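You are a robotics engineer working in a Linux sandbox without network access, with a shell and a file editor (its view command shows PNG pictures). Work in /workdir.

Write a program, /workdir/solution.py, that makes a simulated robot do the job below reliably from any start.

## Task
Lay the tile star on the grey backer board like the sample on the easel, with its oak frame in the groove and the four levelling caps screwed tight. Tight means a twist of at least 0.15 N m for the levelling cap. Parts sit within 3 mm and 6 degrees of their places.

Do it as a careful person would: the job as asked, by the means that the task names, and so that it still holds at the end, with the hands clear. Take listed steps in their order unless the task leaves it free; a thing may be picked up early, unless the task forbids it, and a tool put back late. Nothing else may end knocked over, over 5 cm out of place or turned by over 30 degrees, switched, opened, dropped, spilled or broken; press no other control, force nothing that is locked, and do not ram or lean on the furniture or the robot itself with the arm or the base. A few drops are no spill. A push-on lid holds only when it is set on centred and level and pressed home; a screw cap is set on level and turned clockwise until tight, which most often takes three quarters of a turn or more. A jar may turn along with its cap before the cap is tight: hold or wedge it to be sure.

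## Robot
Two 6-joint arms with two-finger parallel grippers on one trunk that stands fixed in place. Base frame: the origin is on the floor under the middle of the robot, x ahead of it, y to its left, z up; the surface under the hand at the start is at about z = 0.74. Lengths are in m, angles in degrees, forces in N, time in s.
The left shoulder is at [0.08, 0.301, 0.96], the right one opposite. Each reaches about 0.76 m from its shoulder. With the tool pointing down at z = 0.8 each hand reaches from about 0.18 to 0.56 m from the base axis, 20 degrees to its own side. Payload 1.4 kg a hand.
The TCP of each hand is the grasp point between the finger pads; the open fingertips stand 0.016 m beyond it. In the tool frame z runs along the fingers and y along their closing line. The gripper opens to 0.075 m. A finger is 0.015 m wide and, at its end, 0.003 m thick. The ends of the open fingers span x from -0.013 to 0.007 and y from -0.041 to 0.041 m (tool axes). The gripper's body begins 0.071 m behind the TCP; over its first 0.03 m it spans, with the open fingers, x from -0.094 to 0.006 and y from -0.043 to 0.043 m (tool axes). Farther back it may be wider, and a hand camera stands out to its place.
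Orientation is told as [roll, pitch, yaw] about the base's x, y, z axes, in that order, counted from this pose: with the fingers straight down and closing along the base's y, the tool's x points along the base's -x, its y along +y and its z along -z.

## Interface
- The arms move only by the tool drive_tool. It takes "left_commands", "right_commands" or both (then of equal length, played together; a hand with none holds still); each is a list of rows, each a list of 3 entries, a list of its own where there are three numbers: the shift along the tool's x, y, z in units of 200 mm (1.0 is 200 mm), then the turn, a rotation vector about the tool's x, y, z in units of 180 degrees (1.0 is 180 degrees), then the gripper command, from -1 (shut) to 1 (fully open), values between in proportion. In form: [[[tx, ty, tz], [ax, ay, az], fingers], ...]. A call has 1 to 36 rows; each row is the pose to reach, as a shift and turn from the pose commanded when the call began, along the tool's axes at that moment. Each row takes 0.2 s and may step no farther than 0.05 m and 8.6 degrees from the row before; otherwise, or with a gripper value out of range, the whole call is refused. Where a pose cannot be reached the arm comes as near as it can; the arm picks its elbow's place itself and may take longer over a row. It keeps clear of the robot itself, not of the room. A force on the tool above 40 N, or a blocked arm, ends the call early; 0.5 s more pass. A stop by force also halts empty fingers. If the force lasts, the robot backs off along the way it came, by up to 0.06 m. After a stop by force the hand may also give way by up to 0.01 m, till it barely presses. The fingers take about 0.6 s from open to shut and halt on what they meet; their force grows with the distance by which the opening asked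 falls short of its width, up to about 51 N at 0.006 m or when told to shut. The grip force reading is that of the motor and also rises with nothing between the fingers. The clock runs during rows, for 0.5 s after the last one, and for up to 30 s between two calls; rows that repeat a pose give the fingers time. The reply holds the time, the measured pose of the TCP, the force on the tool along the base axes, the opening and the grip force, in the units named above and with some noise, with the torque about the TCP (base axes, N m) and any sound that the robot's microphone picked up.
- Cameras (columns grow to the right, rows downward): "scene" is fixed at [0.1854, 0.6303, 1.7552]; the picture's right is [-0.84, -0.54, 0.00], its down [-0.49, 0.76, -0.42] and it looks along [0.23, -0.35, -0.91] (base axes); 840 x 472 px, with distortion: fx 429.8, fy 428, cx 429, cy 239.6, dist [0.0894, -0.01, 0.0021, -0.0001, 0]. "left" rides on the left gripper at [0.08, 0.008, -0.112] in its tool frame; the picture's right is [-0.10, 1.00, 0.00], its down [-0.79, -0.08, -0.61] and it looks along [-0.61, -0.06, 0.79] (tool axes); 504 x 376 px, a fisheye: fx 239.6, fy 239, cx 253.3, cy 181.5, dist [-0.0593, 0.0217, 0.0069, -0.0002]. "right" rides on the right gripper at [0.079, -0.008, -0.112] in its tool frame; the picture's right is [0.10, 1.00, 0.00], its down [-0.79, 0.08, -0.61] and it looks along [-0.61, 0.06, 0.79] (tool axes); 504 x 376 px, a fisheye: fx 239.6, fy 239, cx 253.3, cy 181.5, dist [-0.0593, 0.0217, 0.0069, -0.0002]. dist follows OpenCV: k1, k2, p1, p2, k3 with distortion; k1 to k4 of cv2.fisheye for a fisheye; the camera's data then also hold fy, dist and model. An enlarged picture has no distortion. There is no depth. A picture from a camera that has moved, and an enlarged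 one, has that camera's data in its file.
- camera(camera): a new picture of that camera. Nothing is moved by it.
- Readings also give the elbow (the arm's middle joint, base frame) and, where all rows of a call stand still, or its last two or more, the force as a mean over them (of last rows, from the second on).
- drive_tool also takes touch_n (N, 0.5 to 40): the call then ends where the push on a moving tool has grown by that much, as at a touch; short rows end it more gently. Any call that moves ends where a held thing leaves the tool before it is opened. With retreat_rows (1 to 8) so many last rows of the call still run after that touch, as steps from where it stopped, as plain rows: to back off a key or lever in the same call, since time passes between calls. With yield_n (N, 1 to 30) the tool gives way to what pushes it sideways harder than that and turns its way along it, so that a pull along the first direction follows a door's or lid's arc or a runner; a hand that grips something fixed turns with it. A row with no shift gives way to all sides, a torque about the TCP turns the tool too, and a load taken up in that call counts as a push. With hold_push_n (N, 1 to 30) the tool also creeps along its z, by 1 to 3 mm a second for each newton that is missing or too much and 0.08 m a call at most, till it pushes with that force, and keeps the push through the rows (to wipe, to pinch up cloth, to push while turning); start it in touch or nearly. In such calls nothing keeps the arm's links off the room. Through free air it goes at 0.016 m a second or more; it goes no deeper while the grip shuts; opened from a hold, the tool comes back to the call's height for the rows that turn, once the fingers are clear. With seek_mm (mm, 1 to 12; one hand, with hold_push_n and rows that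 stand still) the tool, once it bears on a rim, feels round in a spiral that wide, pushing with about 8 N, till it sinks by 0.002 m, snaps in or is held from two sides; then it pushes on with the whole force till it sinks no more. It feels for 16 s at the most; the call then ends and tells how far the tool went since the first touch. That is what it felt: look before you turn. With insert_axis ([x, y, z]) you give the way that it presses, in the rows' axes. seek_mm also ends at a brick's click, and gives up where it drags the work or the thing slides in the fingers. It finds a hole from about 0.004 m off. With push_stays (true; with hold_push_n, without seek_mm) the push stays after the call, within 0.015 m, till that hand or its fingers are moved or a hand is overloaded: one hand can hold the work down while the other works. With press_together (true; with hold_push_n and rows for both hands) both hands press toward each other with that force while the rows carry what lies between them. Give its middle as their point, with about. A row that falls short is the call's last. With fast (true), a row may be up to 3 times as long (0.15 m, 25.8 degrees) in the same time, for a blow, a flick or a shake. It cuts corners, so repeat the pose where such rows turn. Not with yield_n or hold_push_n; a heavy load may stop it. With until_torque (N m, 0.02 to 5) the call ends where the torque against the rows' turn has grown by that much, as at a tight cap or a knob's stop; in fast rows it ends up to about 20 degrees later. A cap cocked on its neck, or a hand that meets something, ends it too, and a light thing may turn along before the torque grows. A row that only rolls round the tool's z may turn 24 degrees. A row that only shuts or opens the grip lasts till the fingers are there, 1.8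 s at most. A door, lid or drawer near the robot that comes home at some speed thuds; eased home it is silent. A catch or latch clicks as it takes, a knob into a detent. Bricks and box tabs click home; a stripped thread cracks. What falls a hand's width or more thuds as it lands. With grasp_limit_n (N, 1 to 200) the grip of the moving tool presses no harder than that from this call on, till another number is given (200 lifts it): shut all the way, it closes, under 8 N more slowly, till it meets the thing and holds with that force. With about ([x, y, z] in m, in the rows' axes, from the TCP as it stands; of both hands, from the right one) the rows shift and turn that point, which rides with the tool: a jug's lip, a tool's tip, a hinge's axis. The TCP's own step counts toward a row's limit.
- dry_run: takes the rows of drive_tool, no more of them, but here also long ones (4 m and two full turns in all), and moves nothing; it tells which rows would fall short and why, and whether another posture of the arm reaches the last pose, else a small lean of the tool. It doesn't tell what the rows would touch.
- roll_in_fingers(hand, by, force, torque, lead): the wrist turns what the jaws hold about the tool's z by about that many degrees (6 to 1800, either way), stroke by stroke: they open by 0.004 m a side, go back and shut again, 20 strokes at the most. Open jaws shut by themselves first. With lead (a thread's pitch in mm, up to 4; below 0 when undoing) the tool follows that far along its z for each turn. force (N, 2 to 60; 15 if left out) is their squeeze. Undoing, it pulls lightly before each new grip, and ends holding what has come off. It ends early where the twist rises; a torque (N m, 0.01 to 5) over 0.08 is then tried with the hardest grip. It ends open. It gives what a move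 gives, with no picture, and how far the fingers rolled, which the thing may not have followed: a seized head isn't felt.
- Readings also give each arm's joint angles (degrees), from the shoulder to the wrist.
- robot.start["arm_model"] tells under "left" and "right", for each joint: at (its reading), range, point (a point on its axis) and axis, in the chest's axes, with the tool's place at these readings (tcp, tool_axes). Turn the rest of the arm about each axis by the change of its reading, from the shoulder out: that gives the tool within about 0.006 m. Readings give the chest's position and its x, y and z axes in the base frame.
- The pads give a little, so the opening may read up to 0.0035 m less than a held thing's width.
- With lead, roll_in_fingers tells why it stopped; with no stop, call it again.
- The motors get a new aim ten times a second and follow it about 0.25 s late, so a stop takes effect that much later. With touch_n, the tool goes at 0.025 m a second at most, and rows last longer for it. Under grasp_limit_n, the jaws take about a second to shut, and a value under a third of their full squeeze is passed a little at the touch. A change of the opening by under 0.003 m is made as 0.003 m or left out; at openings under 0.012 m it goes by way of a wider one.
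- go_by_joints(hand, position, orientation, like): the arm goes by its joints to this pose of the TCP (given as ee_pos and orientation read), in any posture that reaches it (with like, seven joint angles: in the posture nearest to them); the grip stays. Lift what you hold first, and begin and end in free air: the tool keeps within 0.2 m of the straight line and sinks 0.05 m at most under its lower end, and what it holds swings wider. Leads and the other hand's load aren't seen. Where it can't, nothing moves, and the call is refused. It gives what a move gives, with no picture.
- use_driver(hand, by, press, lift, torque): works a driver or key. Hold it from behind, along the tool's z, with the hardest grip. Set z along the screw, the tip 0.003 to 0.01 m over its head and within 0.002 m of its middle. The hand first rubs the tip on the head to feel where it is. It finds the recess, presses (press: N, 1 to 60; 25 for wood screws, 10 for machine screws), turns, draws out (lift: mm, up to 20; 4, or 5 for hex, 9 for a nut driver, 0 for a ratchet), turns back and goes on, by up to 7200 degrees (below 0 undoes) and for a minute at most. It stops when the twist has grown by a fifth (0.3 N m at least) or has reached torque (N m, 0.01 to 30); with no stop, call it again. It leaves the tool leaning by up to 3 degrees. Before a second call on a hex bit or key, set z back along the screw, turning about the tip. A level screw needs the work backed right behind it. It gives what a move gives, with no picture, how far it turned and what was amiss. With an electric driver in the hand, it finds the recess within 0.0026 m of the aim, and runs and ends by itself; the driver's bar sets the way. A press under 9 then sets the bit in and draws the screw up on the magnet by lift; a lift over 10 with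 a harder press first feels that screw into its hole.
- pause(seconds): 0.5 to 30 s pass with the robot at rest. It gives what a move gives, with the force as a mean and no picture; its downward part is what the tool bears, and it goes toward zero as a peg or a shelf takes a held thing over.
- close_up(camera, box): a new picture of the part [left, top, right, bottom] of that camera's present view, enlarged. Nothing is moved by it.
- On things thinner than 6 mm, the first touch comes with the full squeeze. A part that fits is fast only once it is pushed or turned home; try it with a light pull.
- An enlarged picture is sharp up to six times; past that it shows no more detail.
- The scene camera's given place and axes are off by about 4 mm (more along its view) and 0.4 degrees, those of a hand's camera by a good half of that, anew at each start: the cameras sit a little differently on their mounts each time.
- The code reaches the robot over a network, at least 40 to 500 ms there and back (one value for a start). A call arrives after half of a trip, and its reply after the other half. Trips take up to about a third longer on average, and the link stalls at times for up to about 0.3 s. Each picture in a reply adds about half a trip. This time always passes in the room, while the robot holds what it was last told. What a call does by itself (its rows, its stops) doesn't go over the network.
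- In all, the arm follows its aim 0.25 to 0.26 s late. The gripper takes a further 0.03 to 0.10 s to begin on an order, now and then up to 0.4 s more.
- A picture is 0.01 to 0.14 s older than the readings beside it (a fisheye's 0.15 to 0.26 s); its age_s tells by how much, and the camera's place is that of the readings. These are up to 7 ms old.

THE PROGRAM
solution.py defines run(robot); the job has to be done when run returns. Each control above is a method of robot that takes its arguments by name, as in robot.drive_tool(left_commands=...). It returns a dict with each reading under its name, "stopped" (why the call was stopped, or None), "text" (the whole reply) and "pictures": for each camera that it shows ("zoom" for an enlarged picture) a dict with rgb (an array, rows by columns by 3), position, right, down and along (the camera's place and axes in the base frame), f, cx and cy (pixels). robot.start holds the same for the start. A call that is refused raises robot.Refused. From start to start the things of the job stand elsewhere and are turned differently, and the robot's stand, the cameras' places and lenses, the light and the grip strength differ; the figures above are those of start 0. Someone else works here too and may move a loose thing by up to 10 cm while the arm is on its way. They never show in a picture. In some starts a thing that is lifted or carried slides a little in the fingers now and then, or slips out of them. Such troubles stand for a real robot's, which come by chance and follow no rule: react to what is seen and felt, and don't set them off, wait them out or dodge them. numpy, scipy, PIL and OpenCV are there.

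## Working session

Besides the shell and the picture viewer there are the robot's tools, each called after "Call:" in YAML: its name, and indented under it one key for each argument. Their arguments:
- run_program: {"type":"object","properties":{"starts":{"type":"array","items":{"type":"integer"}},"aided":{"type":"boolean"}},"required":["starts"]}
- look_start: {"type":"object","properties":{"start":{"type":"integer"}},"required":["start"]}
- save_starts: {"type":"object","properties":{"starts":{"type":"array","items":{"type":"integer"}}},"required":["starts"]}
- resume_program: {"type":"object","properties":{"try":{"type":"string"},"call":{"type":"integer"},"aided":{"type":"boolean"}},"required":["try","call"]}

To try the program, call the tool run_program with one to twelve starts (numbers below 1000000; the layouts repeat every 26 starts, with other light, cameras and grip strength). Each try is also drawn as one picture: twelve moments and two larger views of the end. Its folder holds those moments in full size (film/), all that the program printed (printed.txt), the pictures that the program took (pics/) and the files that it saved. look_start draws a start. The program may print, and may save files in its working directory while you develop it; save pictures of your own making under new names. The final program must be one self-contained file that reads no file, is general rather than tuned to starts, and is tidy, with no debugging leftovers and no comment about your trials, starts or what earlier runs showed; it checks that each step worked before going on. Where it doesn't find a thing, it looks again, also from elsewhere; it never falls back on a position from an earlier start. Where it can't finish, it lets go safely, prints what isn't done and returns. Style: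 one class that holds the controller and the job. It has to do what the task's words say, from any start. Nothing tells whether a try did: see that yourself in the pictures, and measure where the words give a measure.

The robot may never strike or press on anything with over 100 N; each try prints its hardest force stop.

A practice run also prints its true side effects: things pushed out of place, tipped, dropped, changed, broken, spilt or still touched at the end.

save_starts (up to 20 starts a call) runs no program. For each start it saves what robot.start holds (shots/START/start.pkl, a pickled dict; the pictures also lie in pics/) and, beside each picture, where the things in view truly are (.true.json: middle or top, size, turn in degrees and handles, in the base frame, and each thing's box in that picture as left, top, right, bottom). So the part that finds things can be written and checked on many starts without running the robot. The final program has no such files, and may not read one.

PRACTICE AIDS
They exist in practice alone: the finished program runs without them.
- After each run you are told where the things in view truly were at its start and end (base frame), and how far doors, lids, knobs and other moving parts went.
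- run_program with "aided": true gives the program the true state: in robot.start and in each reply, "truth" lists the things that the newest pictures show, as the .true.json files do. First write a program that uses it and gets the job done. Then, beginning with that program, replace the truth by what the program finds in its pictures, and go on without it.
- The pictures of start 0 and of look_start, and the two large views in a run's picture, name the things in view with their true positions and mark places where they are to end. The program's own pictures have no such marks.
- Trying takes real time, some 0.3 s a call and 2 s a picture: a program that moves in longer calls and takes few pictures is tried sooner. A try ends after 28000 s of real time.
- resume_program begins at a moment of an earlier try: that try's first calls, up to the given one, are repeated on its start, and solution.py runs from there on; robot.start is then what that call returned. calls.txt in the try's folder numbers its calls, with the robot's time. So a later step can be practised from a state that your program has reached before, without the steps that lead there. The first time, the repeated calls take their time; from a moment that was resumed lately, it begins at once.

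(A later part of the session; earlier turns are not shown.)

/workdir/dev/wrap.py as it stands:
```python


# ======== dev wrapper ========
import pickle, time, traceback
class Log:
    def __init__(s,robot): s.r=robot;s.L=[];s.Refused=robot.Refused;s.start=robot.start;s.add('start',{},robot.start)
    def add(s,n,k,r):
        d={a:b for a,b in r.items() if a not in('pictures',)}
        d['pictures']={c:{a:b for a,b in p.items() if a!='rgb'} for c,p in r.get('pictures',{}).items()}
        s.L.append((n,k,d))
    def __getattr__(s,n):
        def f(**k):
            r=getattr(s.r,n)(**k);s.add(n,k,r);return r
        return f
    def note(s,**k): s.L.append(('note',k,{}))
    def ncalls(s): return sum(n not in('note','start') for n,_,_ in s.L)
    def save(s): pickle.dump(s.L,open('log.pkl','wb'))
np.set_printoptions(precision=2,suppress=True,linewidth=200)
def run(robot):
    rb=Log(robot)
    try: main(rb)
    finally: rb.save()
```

```bash
cd /workdir && ls -la . src dev runs | head -120 && cat build.sh
```

```text
.:
total 180
drwxr-xr-x 10 agent agent  4096 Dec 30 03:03 .
drwxr-xr-x 22 root  root   4096 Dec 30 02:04 ..
drwxr-xr-x  2 agent agent  4096 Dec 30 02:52 __pycache__
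-rw-r--r--  1 agent agent  1118 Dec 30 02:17 ba0.py
-rw-r--r--  1 agent agent  6271 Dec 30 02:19 ba1.py
-rw-r--r--  1 agent agent  2027 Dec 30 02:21 ba2.py
-rw-r--r--  1 agent agent  2352 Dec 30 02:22 ba3.py
-rw-r--r--  1 agent agent  2330 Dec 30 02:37 ba4.py
-rwxr-xr-x  1 agent agent   250 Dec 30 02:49 build.sh
drwxr-xr-x  2 agent agent  4096 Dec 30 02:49 dev
-rw-r--r--  1 agent agent   894 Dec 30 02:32 fing.py
-rw-r--r--  1 agent agent  1854 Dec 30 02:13 g0.py
-rw-r--r--  1 agent agent   732 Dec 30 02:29 g1.py
-rw-r--r--  1 agent agent   628 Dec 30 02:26 hy.py
-rw-r--r--  1 agent agent  1256 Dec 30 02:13 kin0.py
-rw-r--r--  1 agent agent  1375 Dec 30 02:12 lay.py
-rw-r--r--  1 agent agent  1210 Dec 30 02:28 ortho.py
drwxr-xr-x  2 agent agent  4096 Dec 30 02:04 pics
-rw-r--r--  1 agent agent   829 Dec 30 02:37 q1.py
drwxr-xr-x 34 agent agent  4096 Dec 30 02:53 runs
-rw-r--r--  1 agent agent   743 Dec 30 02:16 sheet.py
drwxr-xr-x 28 agent agent  4096 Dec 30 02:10 shots
-rw-r--r--  1 agent agent 30779 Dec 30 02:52 solution.py
drwxr-xr-x  2 agent agent  4096 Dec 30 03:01 src
drwxr-xr-x  3 agent agent  4096 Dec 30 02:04 start0
-rw-r--r--  1 agent agent   280 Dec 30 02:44 t1.py
-rw-r--r--  1 agent agent  2809 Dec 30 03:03 t10.py
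-rw-r--r--  1 agent agent   471 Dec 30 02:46 t2.py
-rw-r--r--  1 agent agent   683 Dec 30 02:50 t3.py
-rw-r--r--  1 agent agent   424 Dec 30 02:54 t4.py
-rw-r--r--  1 agent agent   584 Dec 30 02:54 t5.py
-rw-r--r--  1 agent agent  1929 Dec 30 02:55 t6.py
-rw-r--r--  1 agent agent   617 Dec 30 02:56 t7.py
-rw-r--r--  1 agent agent  2337 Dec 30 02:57 t8.py
-rw-r--r--  1 agent agent  1074 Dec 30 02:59 t9.py
drwxr-xr-x  2 agent agent  4096 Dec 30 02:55 v

dev:
total 96
drwxr-xr-x  2 agent agent  4096 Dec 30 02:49 .
drwxr-xr-x 10 agent agent  4096 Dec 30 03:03 ..
-rw-r--r--  1 agent agent 39262 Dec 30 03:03 built.py
-rw-r--r--  1 agent agent  2023 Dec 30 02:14 e1.py
-rw-r--r--  1 agent agent  1823 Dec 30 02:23 e2.py
-rw-r--r--  1 agent agent   959 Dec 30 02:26 e3.py
-rw-r--r--  1 agent agent  1730 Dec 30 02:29 e4.py
-rw-r--r--  1 agent agent   778 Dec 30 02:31 e5.py
-rw-r--r--  1 agent agent  1657 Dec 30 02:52 e6.py
-rw-r--r--  1 agent agent  1298 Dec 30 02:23 ecommon.py
-rw-r--r--  1 agent agent  2877 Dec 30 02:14 kin.py
-rw-r--r--  1 agent agent  3027 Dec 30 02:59 off.py
-rw-r--r--  1 agent agent   990 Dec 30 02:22 plot.py
-rw-r--r--  1 agent agent   605 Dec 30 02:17 tools.py
-rw-r--r--  1 agent agent   841 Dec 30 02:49 wrap.py

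runs:
total 136
drwxr-xr-x 34 agent agent 4096 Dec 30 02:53 .
drwxr-xr-x 10 agent agent 4096 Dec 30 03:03 ..
drwxr-xr-x  3 agent agent 4096 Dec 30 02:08 002_start1
drwxr-xr-x  4 agent agent 4096 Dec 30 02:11 004_start9
drwxr-xr-x  4 agent agent 4096 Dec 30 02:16 005_start9
drwxr-xr-x  4 agent agent 4096 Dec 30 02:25 006_start11
drwxr-xr-x  4 agent agent 4096 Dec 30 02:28 007_start11
drwxr-xr-x  4 agent agent 4096 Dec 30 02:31 008_start1
drwxr-xr-x  4 agent agent 4096 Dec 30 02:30 008_start10
drwxr-xr-x  4 agent agent 4096 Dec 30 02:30 008_start13
drwxr-xr-x  4 agent agent 4096 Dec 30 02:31 008_start14
drwxr-xr-x  4 agent agent 4096 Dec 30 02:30 008_start17
drwxr-xr-x  4 agent agent 4096 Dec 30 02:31 008_start2
drwxr-xr-x  4 agent agent 4096 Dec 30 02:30 008_start21
drwxr-xr-x  4 agent agent 4096 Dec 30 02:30 008_start22
drwxr-xr-x  4 agent agent 4096 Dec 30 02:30 008_start24
drwxr-xr-x  4 agent agent 4096 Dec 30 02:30 008_start4
drwxr-xr-x  4 agent agent 4096 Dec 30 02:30 008_start5
drwxr-xr-x  4 agent agent 4096 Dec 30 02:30 008_start6
drwxr-xr-x  4 agent agent 4096 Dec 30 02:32 009_start9
drwxr-xr-x  4 agent agent 4096 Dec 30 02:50 010_start0
drwxr-xr-x  4 agent agent 4096 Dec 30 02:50 010_start3
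drwxr-xr-x  4 agent agent 4096 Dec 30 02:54 011_start11
drwxr-xr-x  4 agent agent 4096 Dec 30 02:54 011_start12
drwxr-xr-x  4 agent agent 4096 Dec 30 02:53 011_start15
drwxr-xr-x  4 agent agent 4096 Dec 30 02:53 011_start16
drwxr-xr-x  4 agent agent 4096 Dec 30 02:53 011_start18
drwxr-xr-x  4 agent agent 4096 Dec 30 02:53 011_start19
drwxr-xr-x  4 agent agent 4096 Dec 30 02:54 011_start20
drwxr-xr-x  4 agent agent 4096 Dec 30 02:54 011_start23
drwxr-xr-x  4 agent agent 4096 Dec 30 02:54 011_start25
drwxr-xr-x  4 agent agent 4096 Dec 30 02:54 011_start7
drwxr-xr-x  4 agent agent 4096 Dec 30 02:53 011_start8
drwxr-xr-x  4 agent agent 4096 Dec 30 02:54 011_start9

src:
total 52
drwxr-xr-x  2 agent agent  4096 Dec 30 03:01 .
drwxr-xr-x 10 agent agent  4096 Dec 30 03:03 ..
-rw-r--r--  1 agent agent  6941 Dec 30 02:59 a_head.py
-rw-r--r--  1 agent agent  3200 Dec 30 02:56 b_shapes.py
-rw-r--r--  1 agent agent 23198 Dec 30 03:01 c_see.py
-rw-r--r--  1 agent agent  5923 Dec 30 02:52 d_move.py
#!/bin/bash
# build.sh [experiment]: final program, or program + dev wrapper + experiment
cd /workdir
if [ -z "$1" ]; then cat src/[a-z]_*.py > solution.py; else cat src/[a-y]_*.py dev/wrap.py "$@" > solution.py; fi
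python3 -m py_compile solution.py
```

```bash
cd /workdir && cat src/a_head.py src/b_shapes.py
```

```text
"""Lay the tile star on the backer board, frame it and screw on the levelling caps.

Lengths are in metres and angles in radians. Poses are 4 x 4 matrices in the base frame.
A part's own frame has its origin under its middle; the board's lies on top of its bed.
"""
from itertools import product
from types import SimpleNamespace

import cv2
import numpy as np
from scipy.spatial.transform import Rotation

MM = 0.001
DEG = np.pi / 180
UP = np.array([0.0, 0.0, 1.0])

# The arms and their cameras.
SIDE = {"left": 1, "right": -1}
DOWN = np.diag([-1.0, 1.0, -1.0])
UPPER_ARM = 0.264
FOREARM = np.array([0.245, 0.0, 0.06])
WRIST = 0.074
HAND = np.array([-0.044, 0.0, -0.1663])
JOINT_LOW = np.array([-148, -88, 2, -88, -88, -118]) * DEG
JOINT_HIGH = np.array([148, 118, 175, 88, 88, 118]) * DEG
OPEN = 75 * MM
WIDE_VIEW = [100, 0, 405, 250]
FINGER_VIEW = [170, 100, 336, 266]
NEAR_VIEW = [130, 20, 375, 265]

# The board and the parts.
TABLE = 0.74
BED_HEIGHT = 16 * MM
PITCH = 61 * MM
SAMPLE_HEIGHT = 0.157
SAMPLE_TILT = 60 * DEG
SIZE = {
    "blue": np.array([56, 56, 10]) * MM,
    "green": np.array([56, 56, 10]) * MM,
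    "strip": np.array([191, 12, 24]) * MM,
    "cap": np.array([33, 33, 22]) * MM,
}
GOOD_FIT = {"blue": 0.75, "green": 0.75, "strip": 0.6, "cap": 0.55}


def rx(angle):
    c, s = np.cos(angle), np.sin(angle)
    return np.array([[1, 0, 0], [0, c, -s], [0, s, c]])


def ry(angle):
    c, s = np.cos(angle), np.sin(angle)
    return np.array([[c, 0, s], [0, 1, 0], [-s, 0, c]])


def rz(angle):
    c, s = np.cos(angle), np.sin(angle)
    return np.array([[c, -s, 0], [s, c, 0], [0, 0, 1]])


def pose(turn=np.eye(3), place=(0, 0, 0)):
    result = np.eye(4)
    result[:3, :3], result[:3, 3] = turn, place
    return result


def shift(x=0.0, y=0.0, z=0.0):
    return pose(place=(x, y, z))


def flat(place, z, yaw):
    """A level pose."""
    return pose(rz(yaw), (place[0], place[1], z))


def inverse(frame):
    return pose(frame[:3, :3].T, -frame[:3, :3].T @ frame[:3, 3])


def apply(frame, points):
    return np.asarray(points) @ frame[:3, :3].T + frame[:3, 3]


def yaw_of(frame):
    return np.arctan2(frame[1, 0], frame[0, 0])


def from_twist(twist):
    """The pose of a rotation vector and a shift."""
    return pose(cv2.Rodrigues(np.asarray(twist[:3], float))[0], twist[3:])


def to_twist(frame):
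    return np.r_[Rotation.from_matrix(frame[:3, :3]).as_rotvec(), frame[:3, 3]]


def unit(vectors):
    return vectors / (np.linalg.norm(vectors, axis=-1, keepdims=True) + 1e-12)


def arm_chain(hand, q):
    """The joints' points and axes, and the tool's pose, at the joint angles q."""
    base = np.array([0.06, 0.3 * SIDE[hand], 0.96])
    swing = rz(q[0])
    shoulder = base + swing[:, 0] * 0.02
    elbow = shoulder + swing @ ry(q[1])[:, 2] * UPPER_ARM
    wrist = elbow + swing @ ry(q[1] + q[2] - np.pi / 2) @ FOREARM
    pitched = swing @ ry(q[1] + q[2] + q[3] - np.pi)
    centre = wrist - pitched[:, 2] * WRIST
    spun = pitched @ rx(q[4]) @ rz(q[5])
    points = np.array([base, shoulder, elbow, wrist, centre, centre])
    axes = np.array([UP, swing[:, 1], swing[:, 1], swing[:, 1], pitched[:, 0], spun[:, 2]])
    return points, axes, pose(spun @ DOWN, centre + spun @ HAND)


def arm_joints(hand, tool):
    """The joint angles for a tool pose; beyond reach, those of the stretched arm. Also the reach to spare."""
    spun = tool[:3, :3] @ DOWN
    centre = tool[:3, 3] - spun @ HAND - [0.06, 0.3 * SIDE[hand], 0.96]
    swing = np.arctan2(centre[1], centre[0])
    spun = rz(-swing) @ spun
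    roll, pitch = -np.arcsin(np.clip(spun[1, 2], -1, 1)), np.arctan2(spun[0, 2], spun[2, 2])
    rest = rx(-roll) @ ry(-pitch) @ spun
    out = np.hypot(centre[0], centre[1]) - 0.02 + WRIST * np.sin(pitch)
    up = centre[2] + WRIST * np.cos(pitch)
    fore, span = np.hypot(FOREARM[0], FOREARM[2]), np.hypot(out, up)
    bend = np.arccos(np.clip((span**2 - UPPER_ARM**2 - fore**2) / (2 * UPPER_ARM * fore), -1, 1))
    lift = np.arctan2(out, up) - np.arctan2(fore * np.sin(bend), UPPER_ARM + fore * np.cos(bend))
    elbow = bend + np.arctan2(FOREARM[2], FOREARM[0])
    q = [swing, lift, elbow, pitch + np.pi - lift - elbow, roll, np.arctan2(rest[1, 0], rest[0, 0])]
    return np.array(q), UPPER_ARM + fore - span


def outline(lines, spacing):
    """Points along edges. A line is (start, end, normal, normal), with the normals of its two faces."""
    rows = []
    for start, end, first, second in lines:
        start, end = np.array(start) * MM, np.array(end) * MM
        count = max(1, round(np.linalg.norm(end - start) / spacing))
        for part in (np.arange(count) + 0.5) / count:
            rows.append([start + (end - start) * part, unit(end - start), first, second])
    return np.array(rows, float)


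def rectangle(x, y, z, foot=False):
    """The edges of a level rectangle with the half sides x and y (mm): a box's top, or its foot."""
    corners = [(x, -y, z), (x, y, z), (-x, y, z), (-x, -y, z)]
    normals = [rz(k * np.pi / 2)[:, 0] for k in range(4)]
    return [(corners[k], corners[(k + 1) % 4], normals[k], normals[k] if foot else UP) for k in range(4)]


def circle(radius, z, count, foot=False):
    lines = []
    for angle in np.arange(count) * 2 * np.pi / count:
        out, along = rz(angle)[:, 0], rz(angle)[:, 1]
        point = out * radius + UP * z
        lines.append((point - along, point + along, out, out if foot else UP))
    return lines


def fingertip_lines():
    """The outlines of the open fingertips as the hand's camera sees them."""
    corners = np.array([(6.1, 47.3, -20), (6.1, 43.4, -2), (6.1, 40.4, 15.5), (6.1, 37.5, 15.5), (-5, 37.5, 15.5),
                        (-18.5, 37.5, 0), (-28.4, 37.5, -16)])
    return [(start * [1, side, 1], end * [1, side, 1], -UP, -UP)
            for side in (1, -1) for start, end in zip(corners, corners[1:])]


def sample_lines():
    """The edges of the finished star."""
    lines = rectangle(125.5, 125.5, 0) + rectangle(102.5, 102.5, 19) + rectangle(90.5, 90.5, 19)
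    pattern = [((38, 25.5, 10), (89, 0, 10)), ((38, -25.5, 10), (89, 0, 10)), ((33, 89, 10), (89, 33, 10))]
    return lines + [(rz(k * np.pi / 2) @ start, rz(k * np.pi / 2) @ end, UP, UP)
                    for k in range(4) for start, end in pattern] * 2


EDGES = {
    "fingers": outline(fingertip_lines(), 2 * MM),
    "sample": outline(sample_lines(), 12 * MM),
    "board": outline(
        rectangle(28, 28, 10) * 2 + rectangle(90, 90, 0) + rectangle(103, 103, 0) + rectangle(125.5, 125.5, 0),
        10 * MM),
    "blue": outline(rectangle(28, 28, 10) + [((-28, s, 10), (28, 0, 10), UP, UP) for s in (-28, 28)], 5 * MM),
    "green": outline(rectangle(28, 28, 10) + [((-28, 28, 10), (28, -28, 10), UP, UP)], 5 * MM),
    "strip": outline(rectangle(95.5, 6, 24) + rectangle(95.5, 6, 0, foot=True), 6 * MM),
    "cap": outline(circle(13, 22, 28) + circle(3.25, 22, 10) + circle(16.5, 0, 28, foot=True), 4 * MM),
}


def block(frame, low, high):
    """A solid box between two corners given in a frame, as (pose of its middle, half sides)."""
    low, high = np.array(low, float), np.array(high, float)
    return frame @ shift(*(low + high) / 2), (high - low) / 2


def part_block(kind, frame):
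    size = SIZE[kind]
    return block(frame, size * [-0.5, -0.5, 0], size * [0.5, 0.5, 1])


def hidden(points, eye, blocks):
    """Which points lie behind one of the blocks, seen from the eye."""
    result = np.zeros(len(points), bool)
    for frame, half in blocks:
        into = inverse(frame)
        start = apply(into, points)
        ray = apply(into, eye) - start + 1e-9
        first, second = (-half - start) / ray, (half - start) / ray
        enter, leave = np.minimum(first, second).max(1), np.maximum(first, second).min(1)
        result |= (leave > np.maximum(enter, 0.02)) & (enter < 1)
    return result


def finger_hulls(opening):
    """The corners of the convex pieces that make up the fingers, in the tool's frame."""
    levels = np.array([(16, -5, 3), (0, -19, 5.7), (-20, -33, 10), (-40, -58, 18), (-62, -94, 28), (-75, -94, 28)]) * MM
    hulls = []
    for side, k in product((1, -1), range(len(levels) - 1)):
        hulls.append([(x, side * (opening / 2 + y), z) for z, back, thick in levels[k:k + 2]
                      for x in (6.5 * MM, back) for y in (0, thick)])
    return np.array(hulls)


def gravity_torques(points, axes, tool):
    """A rough measure of the load on each joint, in N m."""
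    centres = np.array([(points[1] + points[2]) / 2, (points[2] + points[3]) / 2, (points[3] + points[4]) / 2,
                        points[4], apply(tool, [-0.04, 0, -0.09])])
    weights = -9.81 * np.array([1.5, 1.0, 0.45, 0.4, 0.6])
    arms = centres[None] - points[:, None]
    moments = (arms[..., 1] * axes[:, :1] - arms[..., 0] * axes[:, 1:2]) * weights
    return (moments * (np.arange(1, 6) >= np.arange(6)[:, None])).sum(1)


# What calibration finds for each arm: joint offsets, the camera mount's twist, sag under load and base joint play.
OFFSET, MOUNT, SAG, PLAY = slice(0, 6), slice(6, 12), slice(12, 18), 18
ERROR_USUAL = np.r_[np.zeros(12), np.array([0, 0.05, 0, 0.4, 0.45, 0.1]) * DEG, 0.14 * DEG]
ERROR_SPREAD = np.r_[np.array([2, 1.5, 1.5, 4, 3, 3]) * DEG, [0.3 * DEG] * 3, [3 * MM] * 3,
                     np.array([0.01, 0.08, 0.15, 0.3, 0.3, 0.2]) * DEG, 0.05 * DEG]
FRICTION = np.array([0.17, 0.5, 0.3, 0.25, 0.25, 0.25]) * DEG


class TileStar:
    """Sees, plans and moves, and with that lays the tile star."""

    def __init__(self, robot):
        self.robot = robot
        self.arms = {}
        for hand in SIDE:
            tool = self.tool_reading(robot.start, hand)
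            self.arms[hand] = SimpleNamespace(
                mount=inverse(tool) @ self.camera_reading(robot.start["pictures"][hand]),
                error=ERROR_USUAL.copy(), usual=ERROR_USUAL.copy(), spread=ERROR_SPREAD.copy(),
                q=arm_joints(hand, tool)[0], aim=tool, in_sync=False, friction=FRICTION.copy(), play=0.0, opening=OPEN, grip=1.0, held=None)
        self.sightings = []
        self.board = None
        self.easel = None
        self.parts = []
```

```bash
cd /workdir && cat src/c_see.py
```

```text
    # ---- Readings and calibration ----

    @staticmethod
    def tool_reading(reply, hand):
        turn = Rotation.from_euler("xyz", reply[hand + "_orientation"], degrees=True).as_matrix()
        return pose(turn @ DOWN, reply[hand + "_ee_pos"])

    @staticmethod
    def camera_reading(picture):
        axes = np.array([picture["right"], picture["down"], picture["along"]]).T
        return pose(Rotation.from_matrix(axes).as_matrix(), picture["position"])

    def joint_errors(self, hand, q, play):
        """How far the joints truly lie from their readings q."""
        error = self.arms[hand].error
        result = error[OFFSET] + error[SAG] * gravity_torques(*arm_chain(hand, q))
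        result[0] -= error[PLAY] * play
        return result

    def true_chain(self, hand, q, play):
        return arm_chain(hand, q + self.joint_errors(hand, q, play))

    def true_tool(self, hand):
        arm = self.arms[hand]
        return self.true_chain(hand, arm.q, arm.play)[2]

    def true_mount(self, hand):
        arm = self.arms[hand]
        return from_twist(arm.error[MOUNT]) @ arm.mount

    def camera_of(self, view):
        return self.true_chain(view.hand, view.q, view.play)[2] @ self.true_mount(view.hand)

    @property
    def table(self):
        return self.board[2, 3] - BED_HEIGHT

    def add_sighting(self, view, found, part=None):
        """Keep a fit of the board, or of a part on the table, for calibration."""
        information = found.information + np.diag(np.r_[[3.0] * 3, [0.05] * 3] ** -2)
        noise = np.linalg.inv(information) + np.diag(np.r_[[0.08 * DEG] * 3, [0.4 * MM] * 3] ** 2)
        self.sightings.append(SimpleNamespace(
            hand=view.hand, q=view.q, play=view.play, part=part, seen=inverse(self.camera_of(view)) @ found.pose,
            whiten=np.linalg.cholesky(np.linalg.inv(noise * (4 if part else 1))).T,
            load=gravity_torques(*arm_chain(view.hand, view.q))))

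    def calibrate(self, rounds=3):
        """Fit both arms' errors, the board's pose and the parts' places to all sightings."""
        arms = list(self.arms.values())
        count = len(ERROR_USUAL)
        height = 2 * count
        for _ in range(rounds):
            firmness = np.r_[np.concatenate([arm.spread for arm in arms]), 2 * MM,
                             np.tile([0.05, 0.05, 0.03], 1 + len(self.parts))] ** -2
            normal, pull = np.diag(firmness), np.zeros(len(firmness))
            pull[:height + 1] = np.r_[np.concatenate([arm.error - arm.usual for arm in arms]), self.table - TABLE]
            pull *= firmness
            for sighting in self.sightings:
                points, axes, tool = self.true_chain(sighting.hand, sighting.q, sighting.play)
                seen = tool @ self.true_mount(sighting.hand) @ sighting.seen
                axes, points = np.r_[axes, tool[:3, :3].T], np.r_[points, [tool[:3, 3]] * 3]
                turns = np.c_[axes, np.cross(axes, seen[:3, 3] - points)]
                slides = np.c_[np.zeros((3, 3)), tool[:3, :3].T]
                effect = np.r_[turns, slides, turns[:6] * sighting.load[:, None], -sighting.play * turns[:1],
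                               -np.eye(6)[[5, 3, 4, 2]]]
                effect = sighting.whiten @ np.c_[effect[:, :3] @ seen[:3, :3], effect[:, 3:] @ seen[:3, :3]].T
                due = sighting.part.pose if sighting.part else self.board
                miss = sighting.whiten @ to_twist(inverse(due) @ seen)
                sighting.miss = np.sqrt(np.mean(miss**2))
                weight = 1 / (1 + (sighting.miss / 2) ** 2)
                number = sighting.part.number + 1 if sighting.part else 0
                unknowns = np.r_[count * list(SIDE).index(sighting.hand) + np.arange(count),
                                 height, height + 1 + 3 * number + np.arange(3)]
                normal[np.ix_(unknowns, unknowns)] += weight * effect.T @ effect
                pull[unknowns] += weight * effect.T @ miss
            step = -np.linalg.solve(normal, pull)
            for k, arm in enumerate(arms):
                arm.error += step[k * count:(k + 1) * count]
            moves = step[height + 1:].reshape(-1, 3)
            self.board = flat(self.board[:2, 3] + moves[0, :2], self.board[2, 3] + step[height],
                              yaw_of(self.board) + moves[0, 2])
            for part, move in zip(self.parts, moves[1:]):
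                part.pose = flat(part.pose[:2, 3] + move[:2], self.table, yaw_of(part.pose) + move[2])

    # ---- Pictures ----

    def look(self, hand, box=WIDE_VIEW):
        """Take an undistorted picture with a hand's camera, and mask the gripper in it."""
        picture = self.robot.close_up(camera=hand, box=box)["pictures"]["zoom"]
        arm = self.arms[hand]
        self.note_joints(hand, arm_joints(hand, self.camera_reading(picture) @ inverse(arm.mount))[0])
        rgb = cv2.GaussianBlur(picture["rgb"].astype(np.float32), (0, 0), 0.7)
        view = SimpleNamespace(hand=hand, rgb=rgb * (100 / max(np.median(rgb[:len(rgb) * 2 // 3]), 30)),
                               f=picture["f"], centre=np.array([picture["cx"], picture["cy"]]),
                               q=arm.q, play=arm.play, free=np.ones(rgb.shape[:2], np.uint8))
        body = np.array(list(product((-0.094, 0.008), (-0.046, 0.046), (-0.06, -0.08))))
        for hull in [*finger_hulls(arm.opening), body]:
            corners = self.project(view, apply(inverse(self.true_mount(hand)), hull))
            cv2.fillConvexPoly(view.free, cv2.convexHull(np.clip(corners, -9000, 9000).astype(np.int32)), 0)
        view.free = cv2.erode(view.free, np.ones((11, 11), np.uint8), borderValue=0)
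        return view

    def note_joints(self, hand, q):
        """Take in new joint readings, and follow the play in the base joint."""
        arm = self.arms[hand]
        arm.play = float(np.clip(arm.play + (q[0] - arm.q[0]) / max(arm.error[PLAY], 0.02 * DEG), -1, 1))
        arm.q = q

    @staticmethod
    def project(view, points):
        """Pixels of points given in the camera's frame."""
        return points[..., :2] / np.maximum(points[..., 2:], 0.004) * view.f + view.centre

    def in_sight(self, view, points, blocks=()):
        """Which points of the room show in a view."""
        camera = self.camera_of(view)
        local = apply(inverse(camera), points)
        column, row = np.clip(self.project(view, local), 0, np.array(view.free.shape[::-1]) - 1).astype(int).T
        return (view.free[row, column] > 0) & (local[:, 2] > 0.03) & ~hidden(points, camera[:3, 3], blocks)

    def fit(self, view, edges, guess, spread, blocks=(), reach=4 * MM):
        """Lay a thing's edges on those of the picture, starting from a guess of its pose.

        The spread says how far each turn and shift may be off, and reach how far to seek each edge.
        The score is near 1 where all edges in sight were found.
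        """
        camera = self.camera_of(view)
        eye = apply(inverse(guess), camera[:3, 3]) - edges[:, 0]
        facing = np.einsum("nfk,nk->nf", edges[:, 2:], unit(eye)).max(1) > 0.1
        shown = facing & self.in_sight(view, apply(guess, edges[:, 0]), blocks)
        result = SimpleNamespace(pose=guess, score=0.0, share=shown.sum() / max(facing.sum(), 1),
                                 information=np.zeros((6, 6)))
        if shown.sum() < 10:
            return result
        points, tangents = edges[shown, 0], edges[shown, 1]
        firmness = np.diag(np.asarray(spread, float) ** -2)
        twist = np.zeros(6)
        width = max(reach * view.f / np.median(np.linalg.norm(eye[shown], axis=1)) / 2, 1.0)
        for width in (width, max(width / 2, 1.0), max(width / 5, 0.8)):
            frame = inverse(camera) @ guess @ from_twist(twist)
            local = apply(frame, points)
            pixels = self.project(view, local)
            along = unit(self.project(view, apply(frame, points + tangents * MM)) - pixels)
            across = along[:, ::-1] * [1, -1]
            offsets, strength = self.edge_peaks(view, pixels, along, across, 2.5 * width + 1)
            slope = np.c_[across, -(across * local[:, :2]).sum(1) / local[:, 2]] * view.f / local[:, 2:]
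            slope = slope @ frame[:3, :3]
            effect = np.c_[np.cross(points, slope), slope]
            step = np.zeros(6)
            for blur in np.geomspace(width, max(width / 2.5, 0.6), 8):
                belief = strength**2 * np.exp(-0.5 * ((offsets - (effect @ step)[:, None]) / blur) ** 2)
                total = belief.sum(1) + 1e-9
                weight = total / (total + 0.08) / (0.6 + 0.5 * blur) ** 2
                information = effect.T * weight @ effect
                due = (belief * offsets).sum(1) / total
                step = np.linalg.solve(information + firmness, effect.T @ (weight * due) - firmness @ twist)
            twist = to_twist(from_twist(twist) @ from_twist(step))
        result.pose, result.information = guess @ from_twist(twist), information
        result.score = (strength * np.exp(-0.5 * (offsets - (effect @ step)[:, None]) ** 2)).max(1).mean()
        return result

    @staticmethod
    def edge_peaks(view, pixels, along, across, reach):
        """The places and strengths (0 to 1) of the picture's edges on short lines across the given pixels."""
        steps = np.arange(-np.ceil(reach) - 1, np.ceil(reach) + 1.1, 0.5)
        lines = pixels[:, None] + across[:, None] * steps[:, None]
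        colours = sum(cv2.remap(view.rgb, (lines + along[:, None] * k).astype(np.float32), None, cv2.INTER_LINEAR,
                                borderMode=cv2.BORDER_REPLICATE) for k in range(-3, 4)) / 7
        change = np.linalg.norm(colours[:, 2:] - colours[:, :-2], axis=2)
        before, here, after = change[:, :-2], change[:, 1:-1], change[:, 2:]
        peak = (here > before) & (here >= after)
        offsets = steps[2:-2] + 0.25 * (after - before) / np.maximum(2 * here - before - after, 1e-6) * peak
        return offsets, peak * here**2 / (here**2 + 5.0**2)

    def plan_view(self, view, z, centre, half, cell=2 * MM, blocks=()):
        """The picture as seen from straight above on the level z: colours, where they hold, and each cell's place."""
        steps = np.arange(-half, half, cell)
        places = np.dstack([*np.meshgrid(centre[0] + steps, centre[1] + steps), np.full((len(steps),) * 2, z)])
        local = apply(inverse(self.camera_of(view)), places)
        pixels = self.project(view, local).astype(np.float32)
        valid = (cv2.remap(view.free, pixels, None, cv2.INTER_NEAREST) > 0) & (local[..., 2] > 0.03)
        valid &= np.linalg.norm(local, axis=2) < 0.6
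        valid[valid] = ~hidden(places[valid], self.camera_of(view)[:3, 3], blocks)
        return SimpleNamespace(rgb=cv2.remap(view.rgb, pixels, None, cv2.INTER_LINEAR), valid=valid,
                               places=places, cell=cell)

    @staticmethod
    def peaks(scores, apart, floor, count):
        """The cells of the highest peaks of a map."""
        size = 2 * int(apart) + 1
        tops = cv2.dilate(scores.astype(np.float32), np.ones((size, size), np.uint8))
        rows, columns = np.nonzero((scores.astype(np.float32) >= tops) & (scores > floor))
        cells = []
        for k in np.argsort(-scores[rows, columns]):
            if len(cells) < count and all(np.hypot(rows[k] - r, columns[k] - c) > apart for r, c in cells):
                cells.append((rows[k], columns[k]))
        return cells

    def match(self, plan, valid, layers, probes, floor, count):
        """The best poses on a plan. For each yaw, probes lists (layer, point): where each layer should be high."""
        margin = int(max(np.abs(point).max() for _, points in probes for _, point in points) / plan.cell) + 2
        layers = [np.pad((layer * valid).astype(np.float32), margin) for layer in layers]
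        size, valid = len(valid), np.pad(valid.astype(np.float32), margin)
        scores = []
        for _, points in probes:
            total, seen = np.zeros((2, size, size), np.float32)
            for layer, point in points:
                column, row = np.round(point[:2] / plan.cell).astype(int) + margin
                total += layers[layer][row:row + size, column:column + size]
                seen += valid[row:row + size, column:column + size]
            scores.append(total / np.maximum(seen, 0.8 * len(points)))
        best, turn = np.max(scores, 0), np.argmax(scores, 0)
        return [pose(rz(probes[turn[cell]][0]), plan.places[cell])
                for cell in self.peaks(best, 0.016 / plan.cell, floor, count)]

    def match_squares(self, plan, edges, floor, count, blur=1.0):
        """Likely poses, on the plan's level, of an outline that looks the same after a quarter turn."""
        rgb = cv2.GaussianBlur(plan.rgb, (0, 0), 0.7)
        dx, dy = (cv2.Sobel(rgb, -1, *order) / 8 for order in ((1, 0), (0, 1)))
        valid = cv2.erode(plan.valid.astype(np.uint8), np.ones((3, 3), np.uint8))
        changes = [np.linalg.norm(dx * np.sin(a) - dy * np.cos(a), axis=2) for a in np.arange(18) * 10 * DEG]
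        changes = [np.maximum(changes[k] - 1.5 * changes[k - 9], 0) for k in range(18)]
        layers = [cv2.GaussianBlur(change / (change + 4) * valid, (0, 0), blur) for change in changes]
        probes = [(yaw, [(round(np.arctan2(tangent[1], tangent[0]) / (10 * DEG)) % 18, point)
                         for point, tangent in edges[:, :2] @ rz(yaw).T]) for yaw in np.arange(-45, 45, 5) * DEG]
        return self.match(plan, valid, layers, probes, floor, count)

    def spot_board(self, view, table):
        """Seek the board in a view whose camera may be some degrees off. Gives the best fit."""
        ahead = apply(self.camera_of(view), [0, 0, 0.2])
        spread = [3 * DEG] * 3 + [20 * MM] * 3
        fits = [SimpleNamespace(score=0.0, share=0.0)]
        for rise in (-0.02, -0.007, 0.007, 0.02):
            plan = self.plan_view(view, table + BED_HEIGHT + rise, ahead, 0.3, 3 * MM)
            for guess in self.match_squares(plan, EDGES["board"][::2], 0.05, 2, blur=1.3):
                for reach in (12 * MM, 5 * MM):
                    found = self.fit(view, EDGES["board"], guess, spread, reach=reach)
                    guess = found.pose
                fits.append(found)
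        return max(fits, key=lambda found: found.score * min(found.share, 0.6))

    def fit_fingers(self, view):
        """Pin the camera's place on its mount by the fingertips in its picture."""
        arm = self.arms[view.hand]
        view.free[:] = 1
        view.free = cv2.erode(view.free, np.ones((11, 11), np.uint8), borderValue=0)
        tool = self.true_chain(view.hand, view.q, view.play)[2]
        fits = [self.fit(view, EDGES["fingers"], tool @ shift(x), [0.05 * DEG] * 3 + [3 * MM] * 3, reach=2.5 * MM)
                for x in (0, -2 * MM, 2 * MM)]
        found = max(fits, key=lambda fit: fit.score)
        if found.score > 0.7:
            arm.error[MOUNT] = to_twist(inverse(found.pose) @ tool @ from_twist(arm.error[MOUNT]))
            arm.usual[MOUNT][3:], arm.spread[MOUNT][3:] = arm.error[MOUNT][3:], 0.3 * MM
            self.calibrate()
        return found.score > 0.7

    @staticmethod
    def redness(rgb):
        red, green, blue = np.moveaxis(rgb, -1, 0)
        return (red - 2 * green + blue) / (red + green + blue + 30)

    def spot_easel(self, view):
        """Seek the sample behind the board, by its cluster of red caps. Gives the best fit."""
        camera = self.camera_of(view)
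        red = cv2.GaussianBlur(((self.redness(view.rgb) > 0.22) & (view.free > 0)).astype(np.float32), (0, 0), 20)
        fits = [SimpleNamespace(score=0.0)]
        for (row, column), behind in product(self.peaks(red, 30, 0.02, 3), np.arange(0.24, 0.42, 0.03)):
            ray = camera[:3, :3] @ np.r_[([column, row] - view.centre) / view.f, 1]
            caps = camera[:3, 3] + ray * (self.board[0, 3] + behind - camera[0, 3]) / max(ray[0], 0.1)
            if abs(caps[2] - self.table - SAMPLE_HEIGHT) > 0.06:
                continue
            for yaw in (-10 * DEG, 0, 10 * DEG):
                guess = pose(rz(yaw) @ ry(-SAMPLE_TILT), caps) @ shift(z=-0.025)
                for reach in (15 * MM, 6 * MM):
                    found = self.fit(view, EDGES["sample"], guess, [0.1, 0.05, 0.1, 0.02, 0.02, 0.02], reach=reach)
                    guess = found.pose
                fits.append(found)
        return max(fits, key=lambda found: found.score)

    def easel_blocks(self):
        if self.easel is None:
            return [block(self.board, (0.17, -0.17, -0.02), (0.45, 0.17, 0.3))]
        foot = pose(rz(yaw_of(self.easel)), [*self.easel[:2, 3], self.table])
        return [block(self.easel, (-0.127, -0.127, -0.05), (0.127, 0.127, 0.02)),
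                block(self.easel, (-0.05, -0.05, 0), (0.05, 0.05, 0.033)),
                block(foot, (-0.087, -0.142, 0), (0.12, 0.142, 0.03)),
                block(foot, (-0.055, -0.12, 0), (0.11, 0.12, 0.06))]

    def board_block(self):
        return block(self.board, (-0.1255, -0.1255, -BED_HEIGHT), (0.1255, 0.1255, 0))

    @staticmethod
    def read_tile(plan, guess):
        """Tell a tile's kind and turn from its pattern. Gives the kind, the pose and how clear the pattern is."""
        x, y = np.meshgrid(*[np.arange(-24, 25, 3.0)] * 2)
        inside = {"blue": (28 - x - 2 * np.abs(y)) / 2.24, "green": (x + y) / 1.41}
        readings = []
        for (kind, depth), quarter in product(inside.items(), range(4)):
            frame = guess @ pose(rz(quarter * np.pi / 2))
            cells = ((apply(frame, np.dstack([x, y, 0 * x]) * MM) - plan.places[0, 0]) / plan.cell).astype(np.float32)
            colours = np.log(cv2.remap(plan.rgb, cells[..., 0], cells[..., 1], cv2.INTER_LINEAR) + 8)
            valid = cv2.remap(plan.valid.astype(np.uint8), cells[..., 0], cells[..., 1], cv2.INTER_NEAREST) > 0
            tinted, white = colours[(depth > 3) & valid], colours[(depth < -3) & valid]
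            if min(len(tinted), len(white)) > 20:
                red, green, blue = tinted.mean(0) - white.mean(0)
                hue = blue - green if kind == "blue" else green - blue
                clear = -red / (tinted[:, 0].std() + white[:, 0].std() + 0.03)
                readings.append((clear if hue > 0 and green > red else 0.0, kind, frame))
        return max(readings, key=lambda reading: reading[0], default=(0.0, None, None))

    def spot_parts(self, view, centre, half, level=None):
        """All loose parts that a view shows in a square of the table."""
        level = self.table if level is None else level
        fixed = self.easel_blocks() + ([self.board_block()] if level == self.table else [])
        low, top = (self.plan_view(view, level + rise, centre, half, blocks=fixed) for rise in (3 * MM, 21 * MM))
        if low.valid.sum() < 200:
            return []
        guesses = []
        plan = self.plan_view(view, level + 10 * MM, centre, half, blocks=fixed)
        for guess in self.match_squares(plan, outline(rectangle(28, 28, 0), 8 * MM), 0.25, 12):
            clear, kind, frame = self.read_tile(plan, guess)
            if clear > 1.0:
                guesses.append((kind, frame))
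        both = low.valid & top.valid
        red = np.minimum(self.redness(low.rgb), self.redness(top.rgb))
        for cell in self.peaks(cv2.GaussianBlur(((red > 0.15) & both).astype(np.float32), (0, 0), 4), 10, 0.3, 5):
            guesses.append(("cap", shift(*low.places[cell])))
        warmth = [np.log((each.rgb[..., 0] + 4) / (each.rgb[..., 1] + 4)) for each in (low, top)]
        oak = np.clip((np.minimum(*warmth) - np.median(warmth[0][low.valid]) - 0.05) / 0.08, 0, 1) * (red < 0.15)
        oak = cv2.GaussianBlur(oak.astype(np.float32), (0, 0), 1.2)
        probes = [(yaw, [(0, rz(yaw)[:, 0] * along * MM) for along in range(-90, 91, 9)]
                   + [(1, rz(yaw) @ point * MM) for point in product((-102, 102), (-1, 1), (0,))]
                   + [(1, rz(yaw) @ point * MM) for point in product((-60, 0, 60), (-14, 14), (0,))])
                  for yaw in np.arange(0, 180, 3) * DEG]
        guesses += [("strip", guess) for guess in self.match(low, both, [oak, 1 - oak], probes, 0.62, 6)]
        parts = []
        for kind, guess in guesses:
            guess = pose(guess[:3, :3], [*guess[:2, 3], level])
            others = [part_block(k, pose(g[:3, :3], [*g[:2, 3], level])) for k, g in guesses
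                      if not self.same_place(kind, guess, g)]
            found = self.fit(view, EDGES[kind], guess, [1 * DEG, 1 * DEG, 4 * DEG, 5 * MM, 5 * MM, 2 * MM],
                             fixed + others)
            if found.score > GOOD_FIT[kind] and found.share > 0.55:
                found.kind = kind
                found.quality = found.score**2 * found.share / np.linalg.norm(self.camera_of(view)[:3, 3] - guess[:3, 3])
                parts.append(found)
        parts.sort(key=lambda part: -part.quality)
        return [part for k, part in enumerate(parts)
                if not any(self.same_place(other.kind, other.pose, part.pose) for other in parts[:k])]

    @staticmethod
    def same_place(kind, frame, other):
        """Whether another pose lies within a part's footprint."""
        return np.all(np.abs((inverse(frame) @ other)[:2, 3]) < SIZE[kind][:2] / 2 + 4 * MM)

    @staticmethod
    def turned_like(kind, frame, other):
        """Of the poses in which a part looks the same, the one that is turned most like another."""
        turn = (yaw_of(other) - yaw_of(frame) + np.pi) % (2 * np.pi) - np.pi
        return {"cap": turn, "strip": np.pi * (abs(turn) > np.pi / 2)}.get(kind, 0.0)

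    def survey_view(self, view):
        """Enter what a view shows of the table into the list of parts and into the calibration."""
        board = self.fit(view, EDGES["board"], self.board, [1 * DEG] * 3 + [5 * MM] * 3, reach=6 * MM)
        if board.score > 0.75 and board.share > 0.5:
            self.add_sighting(view, board)
        ahead = apply(self.true_chain(view.hand, view.q, view.play)[2], [0, 0, 0.24])
        for found in self.spot_parts(view, ahead, 0.32):
            def apart(part):
                offset = (inverse(part.pose) @ found.pose)[:2, 3]
                return np.linalg.norm(offset * [0.4 if part.kind == "strip" else 1, 1])

            part = min((part for part in self.parts if part.kind == found.kind), key=apart, default=None)
            if part is None or apart(part) > 0.028:
                part = SimpleNamespace(kind=found.kind, number=len(self.parts), quality=0.0, placed=False,
                                       pose=flat(found.pose[:2, 3], self.table, yaw_of(found.pose)))
                self.parts.append(part)
            part.quality += found.quality
            turn = pose(rz(self.turned_like(part.kind, found.pose, part.pose)))
            spread = np.kron(np.eye(2), turn[:3, :3])
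            found.pose, found.information = found.pose @ turn, spread.T @ found.information @ spread
            if part.kind == "cap":
                found.information[2], found.information[:, 2] = 0, 0
            self.add_sighting(view, found, part)
        self.calibrate()
```

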